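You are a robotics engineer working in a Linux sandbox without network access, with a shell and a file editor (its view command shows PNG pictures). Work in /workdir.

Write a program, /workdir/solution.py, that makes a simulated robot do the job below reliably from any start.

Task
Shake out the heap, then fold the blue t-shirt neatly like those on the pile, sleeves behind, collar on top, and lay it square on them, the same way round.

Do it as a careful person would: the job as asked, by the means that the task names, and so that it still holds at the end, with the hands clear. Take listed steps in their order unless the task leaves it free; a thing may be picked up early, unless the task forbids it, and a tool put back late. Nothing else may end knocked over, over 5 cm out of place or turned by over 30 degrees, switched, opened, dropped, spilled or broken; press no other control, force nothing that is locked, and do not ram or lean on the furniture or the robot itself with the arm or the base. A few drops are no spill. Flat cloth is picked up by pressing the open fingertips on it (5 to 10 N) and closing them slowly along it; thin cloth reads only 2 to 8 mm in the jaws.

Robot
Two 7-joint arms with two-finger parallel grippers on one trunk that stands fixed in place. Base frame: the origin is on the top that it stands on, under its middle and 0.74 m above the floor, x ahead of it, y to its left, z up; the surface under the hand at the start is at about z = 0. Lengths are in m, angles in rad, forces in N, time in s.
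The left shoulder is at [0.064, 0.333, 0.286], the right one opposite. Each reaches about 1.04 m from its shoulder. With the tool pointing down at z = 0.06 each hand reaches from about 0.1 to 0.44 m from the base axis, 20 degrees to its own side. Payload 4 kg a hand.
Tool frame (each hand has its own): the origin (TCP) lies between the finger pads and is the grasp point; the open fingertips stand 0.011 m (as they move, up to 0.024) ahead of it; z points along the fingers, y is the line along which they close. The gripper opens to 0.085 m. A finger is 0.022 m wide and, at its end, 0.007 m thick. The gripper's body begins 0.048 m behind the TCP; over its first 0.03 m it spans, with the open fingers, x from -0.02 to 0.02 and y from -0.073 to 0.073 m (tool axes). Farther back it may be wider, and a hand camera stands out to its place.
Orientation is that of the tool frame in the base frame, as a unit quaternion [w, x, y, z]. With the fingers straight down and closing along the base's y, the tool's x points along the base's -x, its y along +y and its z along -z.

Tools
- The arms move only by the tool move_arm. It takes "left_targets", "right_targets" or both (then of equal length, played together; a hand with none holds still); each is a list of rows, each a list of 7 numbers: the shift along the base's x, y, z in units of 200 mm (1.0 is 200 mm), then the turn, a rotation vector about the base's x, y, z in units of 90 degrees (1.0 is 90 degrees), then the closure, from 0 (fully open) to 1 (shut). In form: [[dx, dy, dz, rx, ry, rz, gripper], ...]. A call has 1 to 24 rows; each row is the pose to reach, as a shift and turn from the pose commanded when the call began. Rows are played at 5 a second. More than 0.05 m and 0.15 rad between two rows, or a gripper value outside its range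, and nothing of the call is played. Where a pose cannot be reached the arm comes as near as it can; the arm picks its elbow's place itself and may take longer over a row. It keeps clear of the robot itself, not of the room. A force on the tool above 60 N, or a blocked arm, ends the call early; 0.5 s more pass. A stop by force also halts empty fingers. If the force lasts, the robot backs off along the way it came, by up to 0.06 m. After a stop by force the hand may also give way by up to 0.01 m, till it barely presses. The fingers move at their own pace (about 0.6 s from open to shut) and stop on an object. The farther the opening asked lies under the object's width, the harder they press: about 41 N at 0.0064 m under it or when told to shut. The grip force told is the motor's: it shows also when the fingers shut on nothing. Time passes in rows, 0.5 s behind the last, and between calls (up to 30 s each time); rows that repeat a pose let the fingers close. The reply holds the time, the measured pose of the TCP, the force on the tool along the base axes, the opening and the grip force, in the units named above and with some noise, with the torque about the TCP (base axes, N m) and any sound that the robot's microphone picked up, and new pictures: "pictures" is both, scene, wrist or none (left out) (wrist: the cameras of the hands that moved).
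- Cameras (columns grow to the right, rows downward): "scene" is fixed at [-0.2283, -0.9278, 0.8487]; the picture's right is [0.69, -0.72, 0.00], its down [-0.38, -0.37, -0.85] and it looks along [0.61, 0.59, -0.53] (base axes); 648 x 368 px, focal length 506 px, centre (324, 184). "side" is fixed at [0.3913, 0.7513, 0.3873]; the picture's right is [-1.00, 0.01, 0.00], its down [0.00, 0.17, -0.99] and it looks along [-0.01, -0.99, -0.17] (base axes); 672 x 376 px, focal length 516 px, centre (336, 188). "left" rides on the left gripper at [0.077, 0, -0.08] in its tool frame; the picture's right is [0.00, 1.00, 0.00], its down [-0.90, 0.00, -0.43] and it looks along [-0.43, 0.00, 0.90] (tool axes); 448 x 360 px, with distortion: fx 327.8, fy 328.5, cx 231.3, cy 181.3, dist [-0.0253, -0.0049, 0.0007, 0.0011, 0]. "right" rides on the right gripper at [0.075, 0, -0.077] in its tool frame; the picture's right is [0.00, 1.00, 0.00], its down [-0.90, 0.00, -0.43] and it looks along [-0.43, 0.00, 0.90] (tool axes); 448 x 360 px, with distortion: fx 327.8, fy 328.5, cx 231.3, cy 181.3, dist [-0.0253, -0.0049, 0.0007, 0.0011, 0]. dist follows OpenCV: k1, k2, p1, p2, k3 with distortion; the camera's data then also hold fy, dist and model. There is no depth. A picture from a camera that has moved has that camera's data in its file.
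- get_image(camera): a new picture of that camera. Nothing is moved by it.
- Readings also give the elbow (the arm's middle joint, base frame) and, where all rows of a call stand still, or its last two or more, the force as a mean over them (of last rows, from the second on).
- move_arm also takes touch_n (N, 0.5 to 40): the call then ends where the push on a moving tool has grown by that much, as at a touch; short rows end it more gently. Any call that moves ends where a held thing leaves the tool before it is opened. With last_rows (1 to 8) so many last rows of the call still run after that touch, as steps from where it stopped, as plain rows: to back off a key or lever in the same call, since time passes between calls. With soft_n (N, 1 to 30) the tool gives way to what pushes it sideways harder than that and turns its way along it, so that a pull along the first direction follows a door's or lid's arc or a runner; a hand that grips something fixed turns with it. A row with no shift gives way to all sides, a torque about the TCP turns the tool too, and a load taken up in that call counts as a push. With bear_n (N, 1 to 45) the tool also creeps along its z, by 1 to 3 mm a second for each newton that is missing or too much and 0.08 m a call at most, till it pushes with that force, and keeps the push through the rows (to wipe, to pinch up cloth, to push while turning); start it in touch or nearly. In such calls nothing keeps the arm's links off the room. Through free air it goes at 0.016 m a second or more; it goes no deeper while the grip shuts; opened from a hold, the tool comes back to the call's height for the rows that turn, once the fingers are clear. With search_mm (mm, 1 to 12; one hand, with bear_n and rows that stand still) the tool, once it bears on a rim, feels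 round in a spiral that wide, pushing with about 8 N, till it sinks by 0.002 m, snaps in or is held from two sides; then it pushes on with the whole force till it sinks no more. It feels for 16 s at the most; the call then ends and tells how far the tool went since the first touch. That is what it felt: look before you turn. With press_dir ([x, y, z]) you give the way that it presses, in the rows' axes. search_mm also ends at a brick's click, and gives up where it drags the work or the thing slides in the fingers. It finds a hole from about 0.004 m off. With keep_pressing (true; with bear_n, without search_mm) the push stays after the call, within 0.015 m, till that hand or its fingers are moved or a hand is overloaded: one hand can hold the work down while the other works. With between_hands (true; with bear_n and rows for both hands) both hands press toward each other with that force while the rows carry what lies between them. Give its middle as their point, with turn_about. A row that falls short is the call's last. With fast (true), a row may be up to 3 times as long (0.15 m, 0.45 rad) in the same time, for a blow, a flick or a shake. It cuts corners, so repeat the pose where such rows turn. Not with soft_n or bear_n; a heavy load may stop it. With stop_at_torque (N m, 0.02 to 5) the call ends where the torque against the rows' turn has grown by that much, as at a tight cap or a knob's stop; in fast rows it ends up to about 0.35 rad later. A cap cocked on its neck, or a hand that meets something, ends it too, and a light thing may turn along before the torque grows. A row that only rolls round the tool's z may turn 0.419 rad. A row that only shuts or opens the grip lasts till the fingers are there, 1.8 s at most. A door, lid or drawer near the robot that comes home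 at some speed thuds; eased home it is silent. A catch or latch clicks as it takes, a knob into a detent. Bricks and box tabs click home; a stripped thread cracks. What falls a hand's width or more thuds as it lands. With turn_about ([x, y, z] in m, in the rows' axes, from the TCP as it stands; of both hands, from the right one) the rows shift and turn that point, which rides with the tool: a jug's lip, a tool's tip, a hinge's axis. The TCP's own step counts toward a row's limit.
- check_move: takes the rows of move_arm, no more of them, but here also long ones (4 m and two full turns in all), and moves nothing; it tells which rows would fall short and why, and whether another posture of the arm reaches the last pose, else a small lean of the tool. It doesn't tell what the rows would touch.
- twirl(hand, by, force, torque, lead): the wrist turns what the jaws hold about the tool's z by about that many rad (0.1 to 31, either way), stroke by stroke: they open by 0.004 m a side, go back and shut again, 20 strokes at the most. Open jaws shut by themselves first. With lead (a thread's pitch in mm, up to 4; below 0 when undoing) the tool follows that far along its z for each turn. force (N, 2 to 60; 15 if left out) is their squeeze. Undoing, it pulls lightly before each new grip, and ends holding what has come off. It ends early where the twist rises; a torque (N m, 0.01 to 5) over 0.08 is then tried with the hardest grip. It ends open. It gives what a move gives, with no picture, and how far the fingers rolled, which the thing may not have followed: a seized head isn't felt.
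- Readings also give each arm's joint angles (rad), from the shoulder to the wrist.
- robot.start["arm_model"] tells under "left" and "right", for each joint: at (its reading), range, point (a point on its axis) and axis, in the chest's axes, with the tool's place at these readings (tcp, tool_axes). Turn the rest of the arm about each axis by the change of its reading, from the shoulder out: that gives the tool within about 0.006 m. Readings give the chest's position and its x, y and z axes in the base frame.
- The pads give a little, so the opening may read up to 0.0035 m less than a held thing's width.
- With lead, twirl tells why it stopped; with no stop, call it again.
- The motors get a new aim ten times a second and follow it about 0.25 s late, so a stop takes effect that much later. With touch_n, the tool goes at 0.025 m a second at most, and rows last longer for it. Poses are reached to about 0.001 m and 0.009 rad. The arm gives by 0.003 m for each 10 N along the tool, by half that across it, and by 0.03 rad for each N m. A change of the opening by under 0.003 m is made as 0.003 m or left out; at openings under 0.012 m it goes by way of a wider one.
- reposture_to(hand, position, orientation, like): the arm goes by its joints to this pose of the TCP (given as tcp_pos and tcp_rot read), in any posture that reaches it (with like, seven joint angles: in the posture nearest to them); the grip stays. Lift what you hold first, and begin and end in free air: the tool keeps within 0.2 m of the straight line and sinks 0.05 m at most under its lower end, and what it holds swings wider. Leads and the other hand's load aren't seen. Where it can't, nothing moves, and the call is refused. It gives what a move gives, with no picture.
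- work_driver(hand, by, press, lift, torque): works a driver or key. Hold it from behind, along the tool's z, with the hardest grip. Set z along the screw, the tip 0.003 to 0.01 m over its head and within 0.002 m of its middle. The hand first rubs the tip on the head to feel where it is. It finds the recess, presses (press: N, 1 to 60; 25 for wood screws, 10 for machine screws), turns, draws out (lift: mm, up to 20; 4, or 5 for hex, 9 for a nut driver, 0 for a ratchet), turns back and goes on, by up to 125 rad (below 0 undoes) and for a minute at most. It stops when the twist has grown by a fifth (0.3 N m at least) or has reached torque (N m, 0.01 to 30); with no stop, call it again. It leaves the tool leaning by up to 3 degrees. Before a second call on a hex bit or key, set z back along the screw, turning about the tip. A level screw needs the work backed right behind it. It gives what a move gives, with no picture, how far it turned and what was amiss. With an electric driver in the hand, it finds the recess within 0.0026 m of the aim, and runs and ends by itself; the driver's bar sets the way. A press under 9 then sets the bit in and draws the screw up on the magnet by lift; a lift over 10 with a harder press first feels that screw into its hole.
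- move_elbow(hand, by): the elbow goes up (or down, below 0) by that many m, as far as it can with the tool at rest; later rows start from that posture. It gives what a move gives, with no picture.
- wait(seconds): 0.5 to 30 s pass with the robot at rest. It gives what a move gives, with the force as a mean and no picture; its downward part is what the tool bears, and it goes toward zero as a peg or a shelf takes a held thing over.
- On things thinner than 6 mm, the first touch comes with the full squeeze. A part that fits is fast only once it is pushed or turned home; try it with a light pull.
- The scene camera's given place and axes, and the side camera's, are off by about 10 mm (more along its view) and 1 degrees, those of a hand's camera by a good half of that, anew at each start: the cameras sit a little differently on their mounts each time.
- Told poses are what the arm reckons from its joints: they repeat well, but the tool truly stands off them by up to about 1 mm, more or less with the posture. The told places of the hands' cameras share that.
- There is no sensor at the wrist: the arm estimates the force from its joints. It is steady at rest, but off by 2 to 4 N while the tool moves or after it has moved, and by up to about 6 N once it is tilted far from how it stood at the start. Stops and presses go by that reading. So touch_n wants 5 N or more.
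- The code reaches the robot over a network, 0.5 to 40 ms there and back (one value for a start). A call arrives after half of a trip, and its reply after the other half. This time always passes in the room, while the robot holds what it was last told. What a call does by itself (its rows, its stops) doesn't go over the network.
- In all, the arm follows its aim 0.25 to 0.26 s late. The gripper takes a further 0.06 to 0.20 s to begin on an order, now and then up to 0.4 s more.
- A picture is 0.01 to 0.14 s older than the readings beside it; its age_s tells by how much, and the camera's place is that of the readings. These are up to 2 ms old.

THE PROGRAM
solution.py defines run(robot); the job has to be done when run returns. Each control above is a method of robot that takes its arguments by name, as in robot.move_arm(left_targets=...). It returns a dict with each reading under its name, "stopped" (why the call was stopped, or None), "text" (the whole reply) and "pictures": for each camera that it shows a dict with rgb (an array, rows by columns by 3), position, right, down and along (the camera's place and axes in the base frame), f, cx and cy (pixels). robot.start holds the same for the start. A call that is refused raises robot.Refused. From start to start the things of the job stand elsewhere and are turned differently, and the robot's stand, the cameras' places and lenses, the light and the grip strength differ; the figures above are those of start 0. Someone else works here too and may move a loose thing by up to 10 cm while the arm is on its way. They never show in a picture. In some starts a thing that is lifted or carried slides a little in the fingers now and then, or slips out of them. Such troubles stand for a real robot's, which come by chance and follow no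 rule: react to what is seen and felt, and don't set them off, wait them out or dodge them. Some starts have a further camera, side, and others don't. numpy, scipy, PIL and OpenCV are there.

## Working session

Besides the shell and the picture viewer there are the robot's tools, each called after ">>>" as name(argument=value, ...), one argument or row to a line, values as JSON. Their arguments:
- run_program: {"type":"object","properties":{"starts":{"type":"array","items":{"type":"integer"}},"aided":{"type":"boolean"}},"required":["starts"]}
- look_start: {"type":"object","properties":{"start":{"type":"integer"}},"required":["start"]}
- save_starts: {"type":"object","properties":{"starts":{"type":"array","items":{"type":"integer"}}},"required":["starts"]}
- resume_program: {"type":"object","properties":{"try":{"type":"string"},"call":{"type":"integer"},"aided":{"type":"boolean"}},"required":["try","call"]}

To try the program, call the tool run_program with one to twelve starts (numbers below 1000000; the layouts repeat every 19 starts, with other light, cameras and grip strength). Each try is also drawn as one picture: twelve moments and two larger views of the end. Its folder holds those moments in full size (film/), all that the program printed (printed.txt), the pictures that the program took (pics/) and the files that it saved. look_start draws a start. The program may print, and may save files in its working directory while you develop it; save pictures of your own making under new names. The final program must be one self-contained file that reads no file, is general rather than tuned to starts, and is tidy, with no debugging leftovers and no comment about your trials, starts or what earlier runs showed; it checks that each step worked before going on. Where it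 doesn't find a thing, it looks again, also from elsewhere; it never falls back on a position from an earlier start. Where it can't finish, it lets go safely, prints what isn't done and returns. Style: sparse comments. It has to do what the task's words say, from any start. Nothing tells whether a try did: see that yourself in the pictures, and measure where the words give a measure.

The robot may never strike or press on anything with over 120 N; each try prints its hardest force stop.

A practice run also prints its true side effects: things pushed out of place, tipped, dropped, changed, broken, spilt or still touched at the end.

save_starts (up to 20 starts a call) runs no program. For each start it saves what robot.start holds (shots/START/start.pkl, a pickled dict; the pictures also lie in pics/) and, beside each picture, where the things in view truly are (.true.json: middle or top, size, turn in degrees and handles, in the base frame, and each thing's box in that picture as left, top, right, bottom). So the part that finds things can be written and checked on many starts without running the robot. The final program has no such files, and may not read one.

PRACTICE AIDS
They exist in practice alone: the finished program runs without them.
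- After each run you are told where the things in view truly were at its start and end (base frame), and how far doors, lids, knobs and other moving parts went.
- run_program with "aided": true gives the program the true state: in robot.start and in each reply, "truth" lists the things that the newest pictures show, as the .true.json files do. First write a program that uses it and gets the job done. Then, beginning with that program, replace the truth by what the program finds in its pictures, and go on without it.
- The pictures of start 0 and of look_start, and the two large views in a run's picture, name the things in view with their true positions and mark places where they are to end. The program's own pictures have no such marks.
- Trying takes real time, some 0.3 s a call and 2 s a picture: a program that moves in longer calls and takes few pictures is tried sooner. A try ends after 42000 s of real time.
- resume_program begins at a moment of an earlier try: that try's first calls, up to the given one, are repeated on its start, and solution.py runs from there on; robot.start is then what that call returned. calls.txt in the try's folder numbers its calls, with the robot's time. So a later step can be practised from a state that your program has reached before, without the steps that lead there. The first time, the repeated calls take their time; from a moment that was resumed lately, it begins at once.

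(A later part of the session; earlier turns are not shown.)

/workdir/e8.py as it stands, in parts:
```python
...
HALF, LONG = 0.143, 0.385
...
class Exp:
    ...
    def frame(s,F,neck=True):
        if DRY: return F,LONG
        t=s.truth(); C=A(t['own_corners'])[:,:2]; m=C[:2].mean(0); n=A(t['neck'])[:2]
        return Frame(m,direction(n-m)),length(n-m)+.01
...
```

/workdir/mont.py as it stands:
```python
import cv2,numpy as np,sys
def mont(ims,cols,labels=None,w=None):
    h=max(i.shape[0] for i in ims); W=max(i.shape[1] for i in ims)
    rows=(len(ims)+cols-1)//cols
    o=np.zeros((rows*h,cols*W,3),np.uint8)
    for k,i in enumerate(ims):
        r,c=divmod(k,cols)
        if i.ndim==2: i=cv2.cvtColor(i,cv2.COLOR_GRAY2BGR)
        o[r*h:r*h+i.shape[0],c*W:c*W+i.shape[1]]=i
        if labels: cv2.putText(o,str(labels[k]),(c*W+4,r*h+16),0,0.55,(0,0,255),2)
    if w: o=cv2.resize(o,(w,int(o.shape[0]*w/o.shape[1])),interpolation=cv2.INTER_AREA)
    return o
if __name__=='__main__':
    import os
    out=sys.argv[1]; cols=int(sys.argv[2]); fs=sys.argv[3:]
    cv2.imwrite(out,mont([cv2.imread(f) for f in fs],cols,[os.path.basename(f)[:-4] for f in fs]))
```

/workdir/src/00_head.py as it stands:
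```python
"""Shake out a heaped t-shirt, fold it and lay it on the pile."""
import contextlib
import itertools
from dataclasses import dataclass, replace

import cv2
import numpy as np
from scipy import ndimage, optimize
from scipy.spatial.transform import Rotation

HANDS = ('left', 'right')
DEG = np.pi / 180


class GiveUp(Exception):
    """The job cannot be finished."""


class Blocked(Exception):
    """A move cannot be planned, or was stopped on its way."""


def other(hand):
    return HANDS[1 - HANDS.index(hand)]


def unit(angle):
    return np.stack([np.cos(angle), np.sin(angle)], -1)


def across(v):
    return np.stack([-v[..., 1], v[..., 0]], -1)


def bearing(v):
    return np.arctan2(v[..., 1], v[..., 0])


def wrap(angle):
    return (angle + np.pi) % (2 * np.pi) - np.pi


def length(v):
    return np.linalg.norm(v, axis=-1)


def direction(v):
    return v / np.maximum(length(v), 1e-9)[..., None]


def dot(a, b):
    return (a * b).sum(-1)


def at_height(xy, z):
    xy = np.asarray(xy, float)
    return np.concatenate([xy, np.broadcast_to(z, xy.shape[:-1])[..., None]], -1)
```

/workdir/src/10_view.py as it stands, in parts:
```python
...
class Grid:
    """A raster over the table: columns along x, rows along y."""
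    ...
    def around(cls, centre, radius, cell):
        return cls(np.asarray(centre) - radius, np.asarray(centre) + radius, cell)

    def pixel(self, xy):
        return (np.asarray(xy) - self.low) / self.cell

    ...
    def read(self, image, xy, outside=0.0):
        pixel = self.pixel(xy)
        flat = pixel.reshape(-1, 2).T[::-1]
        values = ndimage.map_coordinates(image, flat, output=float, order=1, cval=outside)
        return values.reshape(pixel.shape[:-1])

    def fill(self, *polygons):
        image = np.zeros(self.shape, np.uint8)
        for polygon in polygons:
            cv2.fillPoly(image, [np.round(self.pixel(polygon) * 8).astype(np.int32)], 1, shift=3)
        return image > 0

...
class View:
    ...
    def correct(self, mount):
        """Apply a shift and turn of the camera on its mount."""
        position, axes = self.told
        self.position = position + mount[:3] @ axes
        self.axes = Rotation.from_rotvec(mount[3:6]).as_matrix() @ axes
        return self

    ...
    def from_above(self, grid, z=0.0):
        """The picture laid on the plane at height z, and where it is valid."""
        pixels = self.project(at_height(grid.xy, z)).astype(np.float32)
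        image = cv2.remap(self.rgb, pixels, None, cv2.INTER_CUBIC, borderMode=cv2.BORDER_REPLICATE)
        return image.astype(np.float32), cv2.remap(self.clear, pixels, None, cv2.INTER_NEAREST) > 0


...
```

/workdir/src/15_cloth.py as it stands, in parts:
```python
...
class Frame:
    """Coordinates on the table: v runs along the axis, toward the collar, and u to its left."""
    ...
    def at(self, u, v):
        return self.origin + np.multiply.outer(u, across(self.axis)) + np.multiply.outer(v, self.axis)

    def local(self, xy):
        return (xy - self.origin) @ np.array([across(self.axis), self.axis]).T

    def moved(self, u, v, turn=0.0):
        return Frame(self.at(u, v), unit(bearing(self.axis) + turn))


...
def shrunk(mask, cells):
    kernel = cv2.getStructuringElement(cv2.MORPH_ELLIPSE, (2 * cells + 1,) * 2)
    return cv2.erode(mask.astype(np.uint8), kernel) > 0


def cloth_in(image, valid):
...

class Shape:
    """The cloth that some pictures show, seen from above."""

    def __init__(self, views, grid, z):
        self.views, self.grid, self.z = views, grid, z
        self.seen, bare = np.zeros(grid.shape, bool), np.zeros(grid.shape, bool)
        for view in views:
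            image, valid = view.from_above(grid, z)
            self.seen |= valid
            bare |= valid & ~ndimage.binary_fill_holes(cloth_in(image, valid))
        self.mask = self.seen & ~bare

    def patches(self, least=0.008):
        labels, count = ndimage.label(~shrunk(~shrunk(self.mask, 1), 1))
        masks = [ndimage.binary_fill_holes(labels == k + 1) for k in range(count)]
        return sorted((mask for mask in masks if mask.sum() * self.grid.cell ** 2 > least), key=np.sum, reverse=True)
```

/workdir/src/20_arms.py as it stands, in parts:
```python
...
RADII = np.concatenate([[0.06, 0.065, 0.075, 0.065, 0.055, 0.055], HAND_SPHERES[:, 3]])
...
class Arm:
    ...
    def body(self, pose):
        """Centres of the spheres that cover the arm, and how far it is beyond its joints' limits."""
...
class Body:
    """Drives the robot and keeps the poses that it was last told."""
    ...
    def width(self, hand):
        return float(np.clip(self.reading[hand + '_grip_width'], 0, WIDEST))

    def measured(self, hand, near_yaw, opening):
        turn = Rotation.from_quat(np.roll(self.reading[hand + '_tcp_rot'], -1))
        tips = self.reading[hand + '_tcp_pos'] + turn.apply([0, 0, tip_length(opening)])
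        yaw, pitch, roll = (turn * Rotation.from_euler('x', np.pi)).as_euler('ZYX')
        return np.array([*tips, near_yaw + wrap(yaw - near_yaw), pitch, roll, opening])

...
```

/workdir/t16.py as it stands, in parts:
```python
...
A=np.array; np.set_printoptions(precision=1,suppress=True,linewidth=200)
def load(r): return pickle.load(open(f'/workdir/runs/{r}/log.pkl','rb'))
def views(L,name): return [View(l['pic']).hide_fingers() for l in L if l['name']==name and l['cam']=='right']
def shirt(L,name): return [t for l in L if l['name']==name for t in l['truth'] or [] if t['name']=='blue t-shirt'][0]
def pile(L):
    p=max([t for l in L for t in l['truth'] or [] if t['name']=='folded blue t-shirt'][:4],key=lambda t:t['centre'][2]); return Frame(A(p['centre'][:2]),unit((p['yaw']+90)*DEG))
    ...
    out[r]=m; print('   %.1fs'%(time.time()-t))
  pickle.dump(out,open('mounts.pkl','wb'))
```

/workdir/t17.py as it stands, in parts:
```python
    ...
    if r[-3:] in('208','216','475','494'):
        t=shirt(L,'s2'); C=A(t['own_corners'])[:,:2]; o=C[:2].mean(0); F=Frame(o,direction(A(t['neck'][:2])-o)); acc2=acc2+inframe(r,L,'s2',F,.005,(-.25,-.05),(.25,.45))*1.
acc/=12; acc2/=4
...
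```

View /workdir/v/a.png

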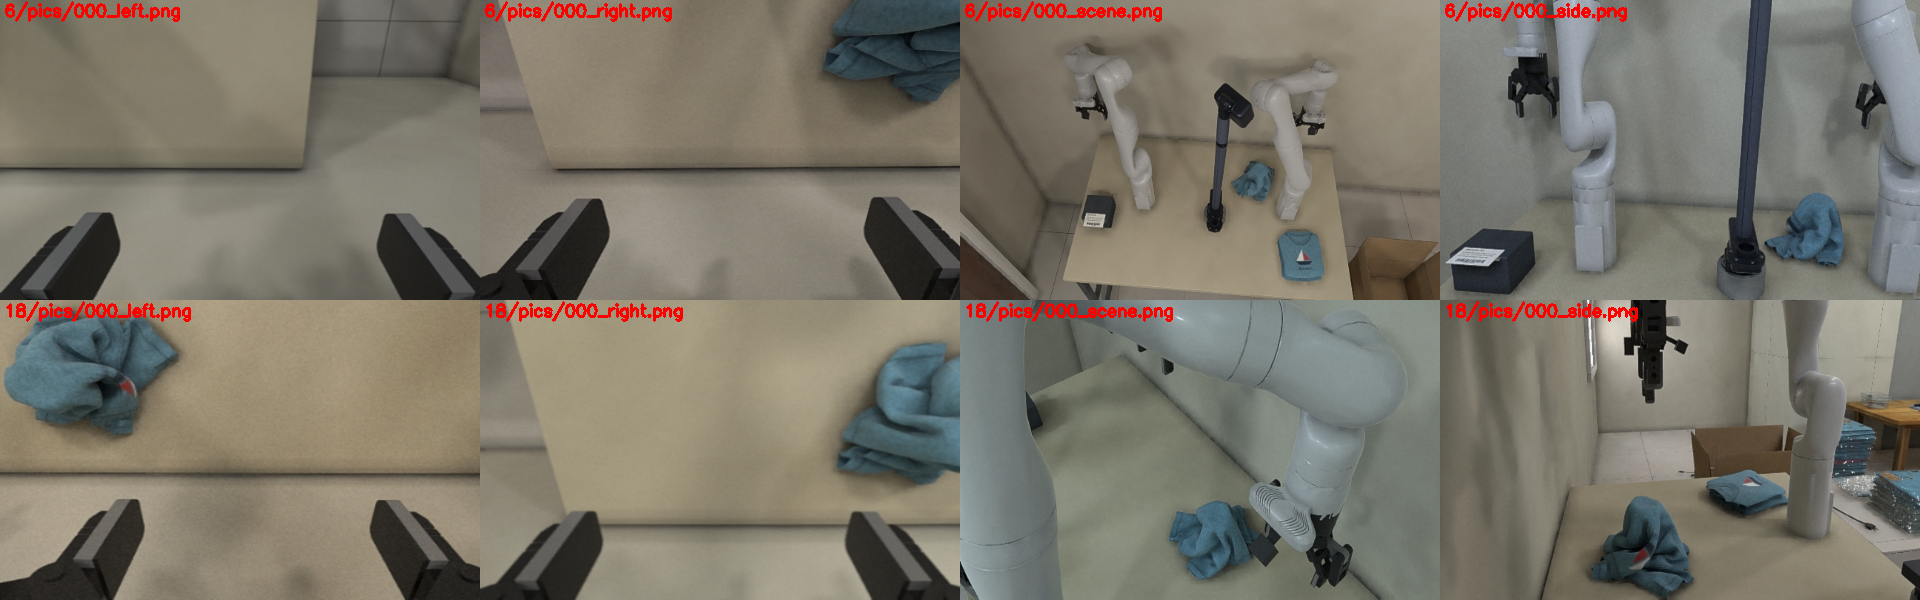

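```bash
cd /workdir && grep -h "move_arm" runs/012_*/log.txt | grep -E "reach|blocked|left the|force on" | cut -c1-260 | head -20; cat fake.py; python3 - <<'E'
s=open('src/15_cloth.py').read()
a=s.index('class Shape')
s=s[:a]+'''def trace(*lines, mirror=True):
    """Points (u, v) along the given lines and their mirror images."""
    points = np.concatenate([np.linspace(a, b, int(length(np.subtract(b, a)) / 0.008) + 1, endpoint=False)
                             for line in lines for a, b in zip(line, line[1:])])
    return np.vstack([points, points * [-1, 1]]) if mirror else points


class Shape:
    """The cloth that some pictures show, laid on the plane at height z."""

    def __init__(self, views, grid, z):
        self.grid = grid
        self.seen, self.marks, bare, bright = np.zeros((4, *grid.shape), bool)
        for view in views:
            image, valid = view.from_above(grid, z)
            blue = cloth_in(image, valid)
            cloth = ndimage.binary_fill_holes(blue)
            self.seen |= valid
            self.marks |= cloth & ~blue & (image[..., 0] > np.median(image[blue, 0] if blue.any() else 0))
            bare |= valid & ~cloth
            if (valid & ~cloth).any():
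                bright |= valid & (image.mean(-1) > 0.4 * np.median(image[valid & ~cloth]))
        self.mask, self.dark = self.seen & ~bare, self.seen & ~bright

    def without(self, polygon):
        """Treat an area as unseen."""
        self.seen = self.seen & ~self.grid.fill(polygon)
        self.mask = self.mask & self.seen
        return self

    def patches(self, mask, least):
        labels, count = ndimage.label(~shrunk(~shrunk(mask, 2), 2))
        sizes = np.bincount(labels.ravel())[1:] * self.grid.cell ** 2
        return [ndimage.binary_fill_holes(labels == k + 1) for k in np.argsort(-sizes) if sizes[k] > least]

    def keep(self, patch):
        self.mask = self.mask & ~shrunk(~patch, 2) | patch
        return self

    @property
    def points(self):
        return self.grid.xy[self.mask]

    def cut_off(self):
        """Unseen places that the cloth touches."""
        return self.grid.xy[~shrunk(~self.mask, 2) & ~self.seen]

    def print_centre(self):
        spots = self.grid.xy[self.marks & shrunk(self.mask, 3)]
        return np.median(spots, axis=0) if len(spots) * self.grid.cell ** 2 > 0.0003 else None

    def fit(self, outline, near=None):
        """The frame in which an outline lies best on the cloth's edge, and the share of it that does."""
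        distance, known = self.grid.distance(self.mask), shrunk(self.seen, 3).astype(np.float32)
        middle = outline.mean(0)
        u, v = (outline - middle).T

        def gaps(pose):
            axis = unit(pose[..., 2:])
            xy = pose[..., None, :2] + u[:, None] * across(axis) + v[:, None] * axis
            return np.abs(self.grid.read(distance, xy)), self.grid.read(known, xy)

        def cost(pose, scale=0.003):
            gap, weight = gaps(pose)
            return (weight * np.log1p((gap / scale) ** 2) + (1 - weight) * 1.5).mean(-1)

        if near is None:
            step, depth = round(0.012 / self.grid.cell), np.hypot(u, v).min()
            centres = self.grid.xy[::step, ::step][np.abs(distance[::step, ::step] + depth - 0.005) < 0.022]
            seeds = np.array([[*centre, turn] for centre in centres for turn in np.arange(60) * 6 * DEG])
            if not len(seeds):
                return None, 0.0
            costs = cost(seeds, 0.008).reshape(-1, 4, 15).swapaxes(0, 1).reshape(4, -1)
            seeds = seeds.reshape(-1, 4, 15, 3).swapaxes(0, 1).reshape(4, -1, 3)[np.arange(4), costs.argmin(1)]
        else:
            shifts = itertools.product(*[np.arange(-5, 6) * 0.01] * 2, np.arange(-3, 4) * 4 * DEG)
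            seeds = np.array([*near.at(*middle), bearing(near.axis)]) + list(shifts)
            seeds = seeds[[cost(seeds, 0.008).argmin()]]
        simplex = np.vstack([np.zeros(3), np.diag([0.005, 0.005, 0.04])])
        pose = min((optimize.minimize(cost, seed, method='Nelder-Mead', options=dict(initial_simplex=seed + simplex))
                    for seed in seeds), key=lambda result: result.fun).x
        gap, weight = gaps(pose)
        return Frame(pose[:2], unit(pose[2])).moved(*-middle), np.mean(weight * (gap < 0.007))

    def sides(self, frame, rows):
        """How far the cloth reaches to the left and to the right at each v."""
        u, v = frame.local(self.points).T
        bands = np.abs(v - np.asarray(rows)[:, None]) < 0.006
        return np.where(bands, u, -1).max(1), np.where(bands, -u, -1).max(1)

    def ends(self, frame, low, high):
        """The least and the greatest v of the cloth between two u."""
        u, v = frame.local(self.points).T
        inside = v[(u > low) & (u < high)]
        return np.percentile(inside, [0.3, 99.7]) if len(inside) else np.zeros(2)
'''
open('src/15_cloth.py','w').write(s)
E
cat > t18.py <<'E'
from t16 import *
M=pickle.load(open('mounts.pkl','rb'))
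PILE = trace([(0, 0.086), (0.02, 0.087), (0.045, 0.094), (0.057, 0.084), (0.083, 0.066), (0.082, -0.077), (0.073, -0.088), (0.04, -0.094), (0, -0.096)])
SIDE=[(.145,.025),(.146,.2)]; TOP=[(0,.374),(.025,.375),(.048,.385),(.068,.371)]; SHOULDER=[(.068,.371),(.14,.339)]
HEM=trace([(0,0),(.143,0),(.146,.16)]); OPEN=trace(SIDE,TOP,SHOULDER); HALF=np.vstack([trace(TOP),trace(SIDE,SHOULDER,mirror=False)])
def ring(P,m): return P.at(*(A([[1,1],[1,-1],[-1,-1],[-1,1]])*[.085+m,.096+m]).T)
ims=[]
for r in R:
    L=load(r); P=pile(L); t=time.time(); out=[r[9:]]
    def shape(name,z,c,rad=.3):
        S=Shape([v.correct(M[r]) for v in views(L,name)],Grid.around(c,rad,.002),z)
        if name not in('pile','end'): S.without(ring(P,.008)); S.keep(S.patches(S.mask,.008)[0])
        im=np.dstack([S.mask*150+S.seen*50]*3).astype('u1'); im[S.marks]=(0,255,0); im[S.dark]=(255,0,0); ims.append(im); return S
    def draw(S,F,O):
        for p in S.grid.pixel(F.at(*O.T)): cv2.circle(ims[-1],tuple(p.round().astype(int)),1,(0,0,255),-1)
    S=shape('pile',.03,P.origin); F,q=S.fit(PILE); draw(S,F,PILE); out+=['pile',P.local(F.origin)*1e3,'%.1f° %.2f'%(wrap(bearing(F.axis)-bearing(P.axis))/DEG,q),'flip %.2f'%S.fit(PILE,F.moved(0,0,np.pi))[1],'print',F.local(S.print_centre())*1e3]
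    S=shape('heap',.003,A(shirt(L,'heap')['centre'][:2])); out+=['heap as pile %.2f hem %.2f'%(S.fit(PILE)[1],S.fit(HEM)[1])]
    T=shirt(L,'s1'); S=shape('s1',.005,A(T['centre'][:2])); F,q=S.fit(HEM); draw(S,F,HEM); out+=['\n    s1 %.2f open %.2f'%(q,S.fit(OPEN)[1]),(F.local(A(T['own_corners'])[:2,:2])*1e3).ravel().round()]
    T=shirt(L,'s2'); S=shape('s2',.005,A(T['centre'][:2])); F,q=S.fit(OPEN); draw(S,F,OPEN); out+=['s2 %.2f'%q,(F.local(A(T['own_corners'][:2]+[T['neck']])[:,:2])*1e3).ravel().round(),'hem',A([S.ends(F,a,a+.03)[0] for a in(.06,-.015,-.09)])*1e3,'print',F.local(S.print_centre())*1e3]
    T=shirt(L,'side0'); S=shape('side0',.007,A(T['centre'][:2])); F,q=S.fit(HALF,F); draw(S,F,HALF); out+=['\n    side0 %.2f'%q,(F.local(A(T['own_corners'][:1]+[T['neck']])[:,:2])*1e3).ravel().round(),'edge',(S.sides(F,[.04,.12,.19,.26,.32])[1]*1e3).round(),'print',F.local(S.print_centre())*1e3]
    T=shirt(L,'side1'); S=shape('side1',.008,A(T['centre'][:2])); F=F.moved(F.local(S.print_centre())[0],0); out+=['side1',(A(S.sides(F,[.04,.12,.19,.26,.32]))*1e3).round().ravel()]
    print(*out,'%.1fs'%(time.time()-t))
cv2.imwrite('v/a.png',mont([cv2.resize(i,(160,160),interpolation=cv2.INTER_AREA) for i in ims],12,['']*len(ims)))
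E
python3 t18.py
```

```text
#120 t=148.7 move_arm r12 3.8s/130 | l [ 0.365 -0.153  0.28 ] F[ 2 -2  0] w0.0048 q[ 1.   0.6 -0.1  1.2  0.2  1.2  2.4] | r [ 0.497 -0.207  0.279] F[-2  3 -3] w0.0040 q[ 0.5  0.5  0.5  1.4 -0.3  1.5 -0.4]  left hand out of reach, approached as far as the arm c
#66 t=104.2 move_arm r3 1.6s/37 | l [ 0.112 -0.231  0.025] F[1 2 7] w0.0404 q[ 1.4  0.9 -0.2  1.4  0.2  0.8  1.5] | r [ 0.368 -0.235  0.025] F[2 2 9] w0.0388 q[0.4 0.6 0.1 2.3 0.  0.3 2.7]  left hand out of reach, approached as far as the arm can: row 3 (row 3
#67 t=105.6 move_arm r2 1.4s/17 | l [ 0.112 -0.23   0.068] F[-1  3  2] w0.0400 q[ 1.3  0.8 -0.2  1.4  0.2  0.9  1.5] | r [ 0.365 -0.235  0.107] F[1 0 0] w0.0412 q[0.4 0.4 0.1 2.2 0.  0.6 2.7]  left hand out of reach, approached as far as the arm can: row 2 (ro
#66 t=96.5 move_arm r3 1.3s/30 | l [ 0.113 -0.231  0.026] F[2 0 1] w0.0401 q[ 1.3  0.9 -0.2  1.4  0.3  0.8  1.5] | r [ 0.366 -0.235  0.027] F[ 2 -1  4] w0.0405 q[0.4 0.6 0.1 2.3 0.  0.3 2.7] stopped in row 3 (left hand): the arm was blocked (arm near the robot
#67 t=97.6 move_arm r2 1.1s/11 | l [ 0.113 -0.23   0.073] F[ 2 -1 -1] w0.0401 q[ 1.3  0.8 -0.3  1.4  0.3  0.9  1.5] | r [ 0.366 -0.233  0.111] F[-1 -1  1] w0.0405 q[0.4 0.3 0.1 2.2 0.1 0.6 2.6]  left hand out of reach, approached as far as the arm can: row 2 (
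#131 t=194.8 move_arm r2 1.8s/33 touch_n | r [ 0.292 -0.478  0.067] F[0 1 3] w0.0491 q[-0.5  0.4  0.1  2.4 -0.1  0.4  2.5] stopped in row 2 (right hand): the force on the tool changed by as much as was asked; the commanded pose now lies on the row's line, as f
import sys,os,pickle,glob,json,time,numpy as np
from scipy.spatial.transform import Rotation as Rot
from kin import Arm
class Refused(Exception): pass
class Fake:
    Refused=Refused
    def __init__(s,sid):
        s.start=pickle.load(open(f'/workdir/shots/{sid%19}/start.pkl','rb')); s.t=0
        s.wall=pickle.load(open('/workdir/walls.pkl','rb'))[sid%19]
        s.start['truth']=[t for f in glob.glob(f'/workdir/shots/{sid%19}/pics/*.true.json') for j in [json.load(open(f))] for t in (j if isinstance(j,list) else j['things'])]
        s.arm={h:Arm(s.start,h) for h in('left','right')}
        s.q={h:np.array(s.start[h+'_joint angles']) for h in s.arm}
        s.cmd={h:s.arm[h].fk(s.q[h])[:2] for h in s.arm}; s.n=0; s.msg={}
    def ik(s,h,P,R,it=3):
        a=s.arm[h];q=s.q[h]
        for _ in range(it):
            p,r,pts,ax=a.fk(q)
            J=np.vstack([np.cross(ax,p-pts).T,ax.T]); e=np.r_[P-p,Rot.from_matrix(R@r.T).as_rotvec()]
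            q=q+J.T@np.linalg.solve(J@J.T+1e-3*np.eye(6),e)
        s.q[h]=q
    def reply(s):
        r=dict(stopped=None,text='',time_s=s.t,pictures={})
        for h in s.arm:
            p,R,P,A=s.arm[h].fk(s.q[h]);x,y,z,w=Rot.from_matrix(R).as_quat()
            r.update({h+'_tcp_pos':np.round(p,4).tolist(),h+'_tcp_rot':[w,x,y,z],h+'_contact_force':[0,0,0],h+'_grip_width':.005,h+'_joint angles':s.q[h].round(2).tolist(),h+'_elbow':P[3]})
        return r
    def move_arm(s,left_targets=None,right_targets=None,fast=False,**kw):
        T={h:np.array(t) for h,t in(('left',left_targets),('right',right_targets)) if t}
        n=len(next(iter(T.values()))); assert n<=24; s.n+=1
        base=dict(s.cmd)
        for i in range(n):
            for h,t in T.items():
                P=base[h][0]+t[i,:3]*.2; R=Rot.from_rotvec(t[i,3:6]*np.pi/2).as_matrix()@base[h][1]
                k=3 if fast else 1
                assert np.linalg.norm(P-s.cmd[h][0])<=.05*k+1e-6,('step',s.n,i)
                assert np.linalg.norm(Rot.from_matrix(R@s.cmd[h][1].T).as_rotvec())<=.15*k+1e-6,('turn',s.n,i)
                s.cmd[h]=P,R; s.ik(h,P,R)
                a=s.arm[h]; over=np.maximum(s.q[h]-a.hi,a.lo-s.q[h])
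                if over.max()>0: key=h[0]+'j%d'%(over.argmax()+1); s.msg[key]=max(s.msg.get(key,(0,)),(round(float(over.max()),2),s.n))
                d=s.wall[1]-a.fk(s.q[h])[2][3,:2]@s.wall[0]
                if d<.075: key=h[0]+'wall'; s.msg[key]=min(s.msg.get(key,(1,)),(round(float(d),3),s.n))
        s.t+=n*.2+.5
        return s.reply()
    def move_elbow(s,hand,by):
        a=s.arm[hand]; s.n+=1; s.t+=1.5
        for _ in range(40):
            p,r,pts,ax=a.fk(s.q[hand]); J=np.vstack([np.cross(ax,p-pts).T,ax.T]); nv=np.linalg.svd(J)[2][-1]
            g=(np.cross(ax,pts[3]-pts)[:3,2]@nv[:3]); s.q[hand]=s.q[hand]+nv*np.clip(g*5,-.05,.05); s.ik(hand,*s.cmd[hand],1)
        return s.reply()
    def reposture_to(s,hand,position,orientation,like):
        s.q[hand]=np.array(like,float); w,x,y,z=orientation; R=Rot.from_quat([x,y,z,w]).as_matrix()
        s.ik(hand,np.array(position),R,30); s.cmd[hand]=np.array(position),R; s.t+=3; s.n+=1
        return s.reply()
    def get_image(s,camera): s.n+=1; return dict(pictures={camera:s.start['pictures'][camera]})
    def wait(s,seconds): s.t+=seconds; return s.reply()
if __name__=='__main__':
    src=open('/workdir/solution.py').read()
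    for sid in map(int,sys.argv[1:]):
        d=f'/tmp/dry/{sid}'; os.makedirs(d,exist_ok=True); os.chdir(d); open('log.txt','w')
        os.environ['SID']=str(sid); g={'__name__':'__main__'}; exec(compile(src,'/workdir/solution.py','exec'),g); f=Fake(sid); t=time.time()
        try: g['run'](f)
        except Exception as e:
            import traceback; print(traceback.format_exc()[-600:])
        print(sid,sid%19,'sim %.0f s cpu %.0f'%(f.t,time.time()-t),f.msg,[' '.join(l.split()[1:2]+l.split()[-7:]).split('pitch')[0] for l in open('log.txt') if l.startswith('PLAN') and float(l.split('strain')[1].split()[0])>3])
456 pile [-1.1 -0.6] -0.3° 1.00 flip 0.97 print [ -0.3 -20.3] heap as pile 0.74 hem 0.29 
    s1 0.92 open 0.58 [ 139.    0. -123.   13.] s2 1.00 [ 139.   24. -127.   29.    0.  379.] hem [21.  13.8 11.1] print [  1.3 265.4] 
    side0 1.00 [144.  28.  -1. 379.] edge [66. 70. 74. 80. 86.] print [  2.7 266.7] side1 [ 70.  72.  74.  76.  80.  97.  96.  98. 102. 101.] 0.9s
210 pile [-1.6  0.6] -0.2° 1.00 flip 0.94 print [ -3.2 -19. ] heap as pile 0.70 hem 0.33 
    s1 0.97 open 0.56 [ 141.    1. -140.    2.] s2 0.91 [ 149.   15. -122.   35.   -3.  382.] hem [20.1 23.9 23.5] print [  5.5 271.9] 
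    side0 1.00 [149.  13.  -1. 382.] edge [59. 67. 73. 80. 84.] print [  5.8 274.4] side1 [ 77.  76.  77.  78.  83.  70.  83.  93. 100. 107.] 0.8s
251 pile [-1.6  0.9] -1.3° 1.00 flip 0.88 print [ -0.7 -19.3] heap as pile 0.68 hem 0.54 
    s1 0.97 open 0.69 [ 143.    6. -120.   17.] s2 1.00 [ 144.    0. -124.   47.    1.  373.] hem [ 7.3 12.2 17.3] print [  0.9 262.4] 
    side0 1.00 [142.  -4.  -1. 374.] edge [80. 87. 86. 87. 90.] print [  1.4 262.3] side1 [ 88.  90.  89.  90.  89. 106. 110. 115. 116. 115.] 0.8s
195 pile [0.2 0.7] -0.3° 1.00 flip 0.93 print [ -3.7 -20.8] heap as pile 0.70 hem 0.32 
    s1 0.81 open 0.56 [ 138.   -1. -125.   12.] s2 0.89 [ 142.    3. -119.   53.   -1.  380.] hem [19.2 30.2 39.4] print [  5.2 270.3] 
    side0 1.00 [145.   3.  -0. 379.] edge [59. 66. 70. 77. 84.] print [  5.4 271.6] side1 [ 67.  74.  75.  78.  76.  85.  87.  94. 102. 110.] 0.7s
216 pile [-1.5 -0.7] -2.4° 0.97 flip 0.85 print [ -1.5 -19.7] heap as pile 0.70 hem 0.19 
    s1 1.00 open 0.64 [ 144.    5. -141.    4.] s2 1.00 [ 147.   -6. -143.   -7.   -1.  371.] hem [-5.5 -3.7 -2.8] print [  5.4 267. ] 
    side0 1.00 [143.  -4.  -1. 372.] edge [82. 86. 87. 88. 89.] print [  2.6 269.7] side1 [ 83.  84.  85.  86.  89. 101. 105. 105. 106. 103.] 0.8s
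198 pile [-1.1  0.9] 0.0° 1.00 flip 0.97 print [  0.8 -20.6] heap as pile 0.68 hem 0.28 
    s1 1.00 open 0.65 [ 144.    4. -135.    3.] s2 0.99 [ 147.   40. -135.   12.   -2.  377.] hem [25.6 26.7 22.9] print [  2.7 267.1] 
    side0 1.00 [145.  31.  -3. 375.] edge [89. 83. 85. 87. 90.] print [  4.8 270.9] side1 [ 76.  80.  82.  85.  89. 120. 100. 103. 107. 109.] 0.8s
200 pile [-1.5  1.7] -0.9° 1.00 flip 0.99 print [ -1.6 -18.7] heap as pile 0.72 hem 0.19 
    s1 0.95 open 0.56 [ 143.    5. -120.   16.] s2 0.77 [ 142.   -2. -129.   39.   -4.  370.] hem [ 8.2 12.2 23.4] print [  3.  267.7] 
    side0 1.00 [145.  -1.  -3. 372.] edge [69. 74. 78. 84. 90.] print [  2.2 270.8] side1 [ 69.  74.  77.  79.  84.  92. 101. 104. 111. 114.] 0.8s
202 pile [-1.7 -0.8] -0.6° 1.00 flip 0.98 print [ -0.9 -18.8] heap as pile 0.70 hem 0.33 
    s1 0.94 open 0.59 [ 141.    3. -117.   21.] s2 1.00 [ 145.    2. -121.   26.   -0.  375.] hem [10.5 16.  13.2] print [  4.8 266.3] 
    side0 1.00 [144.   2.  -4. 376.] edge [73. 78. 85. 87. 87.] print [  2.8 269.2] side1 [ 84.  85.  83.  82.  82.  91.  96. 102. 102. 103.] 0.8s
205 pile [-0.7 -0.4] 0.2° 1.00 flip 0.99 print [ -2.5 -18.7] heap as pile 0.72 hem 0.37 
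    s1 0.94 open 0.64 [ 145.    6. -117.   17.] s2 0.98 [ 147.   28. -112.   50.   -5.  376.] hem [16.7 12.9 13. ] print [ -0.5 267. ] 
    side0 1.00 [144.  27.  -6. 375.] edge [63. 68. 73. 80. 85.] print [ -0.1 265.6] side1 [ 75.  76.  77.  78.  81.  95.  86.  91.  98. 103.] 0.7s
208 pile [-2.2 -0.5] -1.1° 1.00 flip 0.98 print [ -0.8 -21.7] heap as pile 0.73 hem 0.45 
    s1 1.00 open 0.61 [ 141.    5. -139.    4.] s2 1.00 [ 143.    3. -142.   -3.   -1.  375.] hem [14.8 15.   6.7] print [  1.8 267.1] 
    side0 1.00 [142.   2.  -1. 375.] edge [83. 86. 87. 88. 89.] print [ -0.  267.1] side1 [ 74.  79.  80.  83.  84. 102. 105. 108. 107. 110.] 0.8s
475 pile [-1.8 -0.7] -0.6° 1.00 flip 0.98 print [  0.2 -20.1] heap as pile 0.69 hem 0.32 
    s1 1.00 open 0.62 [ 145.    7. -139.    2.] s2 1.00 [ 147.    7. -143.   -1.   -2.  377.] hem [8.6 6.  1.3] print [  3.6 266. ] 
    side0 1.00 [147.   6.  -1. 376.] edge [84. 83. 85. 85. 87.] print [  4.9 267.4] side1 [ 81.  84.  84.  84.  86. 109. 110. 110. 108. 110.] 0.8s
494 pile [ 0.3 -2.2] -1.4° 0.98 flip 0.82 print [ -1.7 -20.6] heap as pile 0.72 hem 0.36 
    s1 0.99 open 0.65 [ 140.    5. -137.    8.] s2 1.00 [ 143.   -4. -140.   -3.    2.  373.] hem [-2.9 -0.5 -3.9] print [  1.1 262.6] 
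    side0 1.00 [140.  -3.   2. 374.] edge [79. 81. 87. 91. 93.] print [ -0.6 265. ] side1 [ 80.  84.  86.  86.  88.  96. 100. 104. 108. 112.] 0.8s
```

View /workdir/v/a.png

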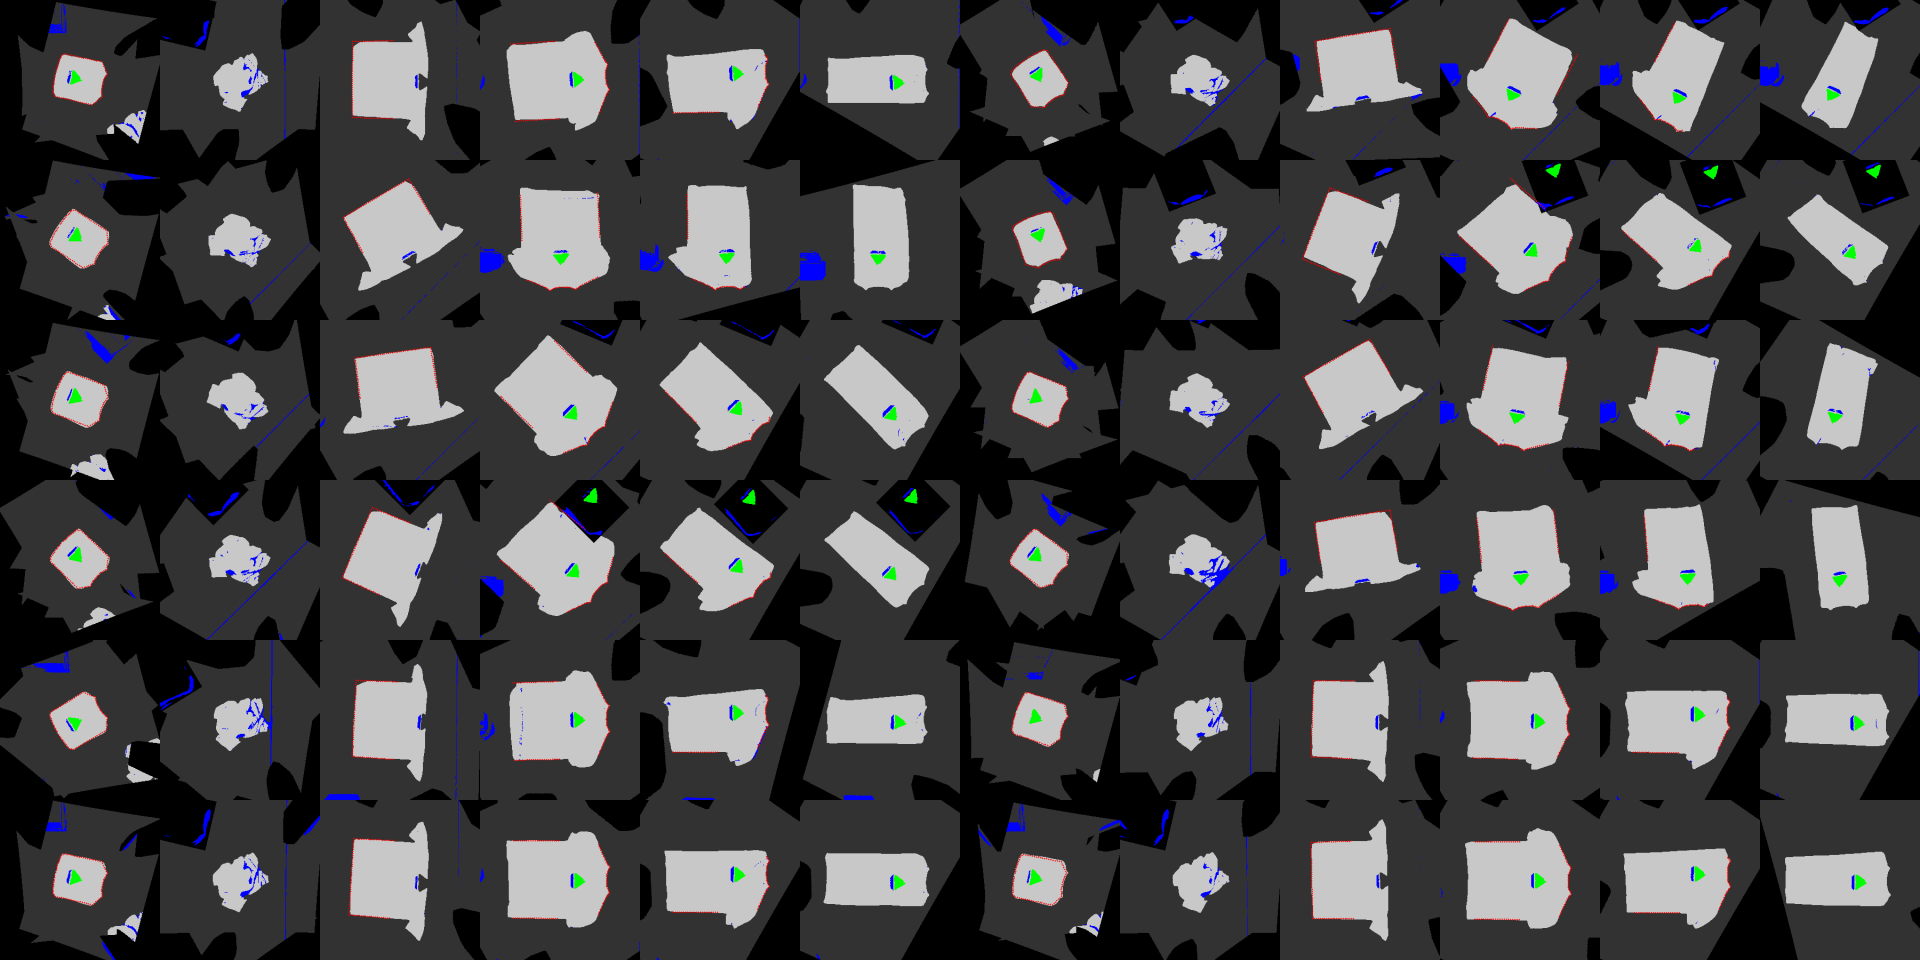

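```bash
cd /workdir && grep "move_arm" runs/012_*/log.txt | grep -E "reach|blocked" | sed 's/F\[[^]]*\]//g' | cut -c1-700; python3 - <<'E'
import pickle,numpy as np,glob,os
os.environ['SID']='0'
exec(''.join(open(f).read() for f in sorted(glob.glob('src/[0-3]*.py'))))
np.set_printoptions(precision=3,suppress=True,linewidth=200)
for r in sorted(glob.glob('runs/012_*')):
    sid=int(r.split('start')[1]); s=pickle.load(open(f'shots/{sid%19}/start.pkl','rb'))
    class R: start=s
    b=Body(R); C=pickle.load(open(r+'/calls.pkl','rb')); res=[]
    for k,(n,kw,rd) in enumerate(C):
        if n!='move_arm' or len(kw)<2: continue
        b.reading=rd; P=[b.measured(h,0,b.width(h)) for h in HANDS]
        L,Rr=[b.planner.arms[h].body(p)[0] for h,p in zip(HANDS,P)]
        g=length(L[:,None]-Rr)-RADII-RADII[:,None]; i=np.unravel_index(g.argmin(),g.shape)
        c=length(L[2:,:2]-[.06,-.33])-.05-RADII[2:]+(L[2:,2]>.4)
        res.append((round(g.min()*1e3),int(i[0]),int(i[1]),round(c.min()*1e3),int(c.argmin()+2),'X' if 'reach' in rd['text'] or rd['stopped'] else ''))
    print(sid,sorted(res)[:3],sorted(res,key=lambda r:r[3])[:2],[r for r in res if r[-1]])
E
```

```text
runs/012_start195/log.txt:#120 t=148.7 move_arm r12 3.8s/130 | l [ 0.365 -0.153  0.28 ]  w0.0048 q[ 1.   0.6 -0.1  1.2  0.2  1.2  2.4] | r [ 0.497 -0.207  0.279]  w0.0040 q[ 0.5  0.5  0.5  1.4 -0.3  1.5 -0.4]  left hand out of reach, approached as far as the arm can: row 12 (row 12: the arm would meet the other arm; short by 0.013 m and 0.035 rad)
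runs/012_start202/log.txt:#66 t=104.2 move_arm r3 1.6s/37 | l [ 0.112 -0.231  0.025]  w0.0404 q[ 1.4  0.9 -0.2  1.4  0.2  0.8  1.5] | r [ 0.368 -0.235  0.025]  w0.0388 q[0.4 0.6 0.1 2.3 0.  0.3 2.7]  left hand out of reach, approached as far as the arm can: row 3 (row 3: the arm would meet the other arm; short by 0.006 m and 0.0 rad)
runs/012_start202/log.txt:#67 t=105.6 move_arm r2 1.4s/17 | l [ 0.112 -0.23   0.068]  w0.0400 q[ 1.3  0.8 -0.2  1.4  0.2  0.9  1.5] | r [ 0.365 -0.235  0.107]  w0.0412 q[0.4 0.4 0.1 2.2 0.  0.6 2.7]  left hand out of reach, approached as far as the arm can: row 2 (row 2: the arm would meet the other arm; short by 0.039 m and 0.0 rad)
runs/012_start251/log.txt:#66 t=96.5 move_arm r3 1.3s/30 | l [ 0.113 -0.231  0.026]  w0.0401 q[ 1.3  0.9 -0.2  1.4  0.3  0.8  1.5] | r [ 0.366 -0.235  0.027]  w0.0405 q[0.4 0.6 0.1 2.3 0.  0.3 2.7] stopped in row 3 (left hand): the arm was blocked (arm near the robot's body); the commanded pose is now the measured one left hand out of reach, approached as far as the arm can: row 3 (row 3: the arm would meet the robot's body; short by 0.009 m and 0.0 rad) stops so far: 1 stopped in row 3 (left hand): the arm was blocked (arm near the robot's body); the commanded pose is now the measured one
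runs/012_start251/log.txt:#67 t=97.6 move_arm r2 1.1s/11 | l [ 0.113 -0.23   0.073]  w0.0401 q[ 1.3  0.8 -0.3  1.4  0.3  0.9  1.5] | r [ 0.366 -0.233  0.111]  w0.0405 q[0.4 0.3 0.1 2.2 0.1 0.6 2.6]  left hand out of reach, approached as far as the arm can: row 2 (row 2: the arm would meet the other arm; short by 0.038 m and 0.0 rad) stops so far: 1
195 [(17, 5, 0, 69, 11, ''), (19, 12, 12, 204, 14, ''), (19, 12, 12, 207, 14, '')] [(26, 5, 1, 67, 11, ''), (17, 5, 0, 69, 11, '')] [(31, 12, 12, 229, 11, 'X')]
198 [(-3, 5, 0, 23, 7, ''), (2, 5, 0, 26, 11, ''), (13, 5, 0, 23, 11, '')] [(19, 11, 12, 7, 5, ''), (19, 11, 12, 8, 5, '')] []
200 [(-5, 5, 0, 37, 7, ''), (10, 5, 0, 11, 11, ''), (18, 11, 12, 351, 7, '')] [(10, 5, 0, 11, 11, ''), (22, 5, 0, 11, 11, '')] []
202 [(5, 5, 0, 2, 14, 'X'), (18, 12, 7, 273, 5, ''), (19, 5, 2, 57, 16, '')] [(23, 5, 0, 2, 14, 'X'), (5, 5, 0, 2, 14, 'X')] [(23, 5, 0, 2, 14, 'X'), (5, 5, 0, 2, 14, 'X')]
205 [(17, 11, 8, 238, 4, ''), (17, 11, 8, 238, 4, ''), (18, 11, 8, 265, 6, '')] [(45, 12, 11, 92, 14, ''), (66, 12, 11, 92, 14, '')] []
208 [(18, 11, 12, 279, 13, ''), (19, 11, 12, 385, 11, ''), (20, 11, 12, 11, 12, '')] [(20, 11, 12, 11, 12, ''), (20, 11, 12, 141, 13, '')] []
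210 [(18, 11, 11, 318, 11, ''), (18, 12, 12, 221, 11, ''), (19, 5, 0, 65, 11, '')] [(25, 5, 0, 64, 11, ''), (19, 5, 0, 65, 11, '')] []
216 [(18, 11, 12, 205, 13, ''), (18, 12, 11, 381, 2, ''), (19, 5, 0, 79, 13, '')] [(49, 5, 0, 53, 13, ''), (70, 11, 12, 55, 13, '')] []
251 [(4, 5, 0, 3, 14, 'X'), (4, 5, 0, 61, 7, ''), (17, 5, 0, 29, 4, '')] [(23, 5, 0, 2, 14, 'X'), (4, 5, 0, 3, 14, 'X')] [(23, 5, 0, 2, 14, 'X'), (4, 5, 0, 3, 14, 'X')]
456 [(6, 5, 0, 14, 7, ''), (19, 11, 12, 321, 4, ''), (19, 11, 12, 321, 4, '')] [(21, 11, 12, 6, 5, ''), (20, 11, 12, 6, 5, '')] []
475 [(1, 5, 0, 41, 7, ''), (19, 11, 12, 17, 5, ''), (19, 11, 12, 17, 5, '')] [(19, 11, 12, 17, 5, ''), (19, 11, 12, 17, 5, '')] [(584, 0, 0, 1535, 2, 'X')]
494 [(19, 11, 12, 250, 13, ''), (19, 11, 12, 257, 13, ''), (19, 11, 12, 319, 4, '')] [(20, 11, 12, 6, 5, ''), (58, 5, 0, 114, 13, '')] []
```

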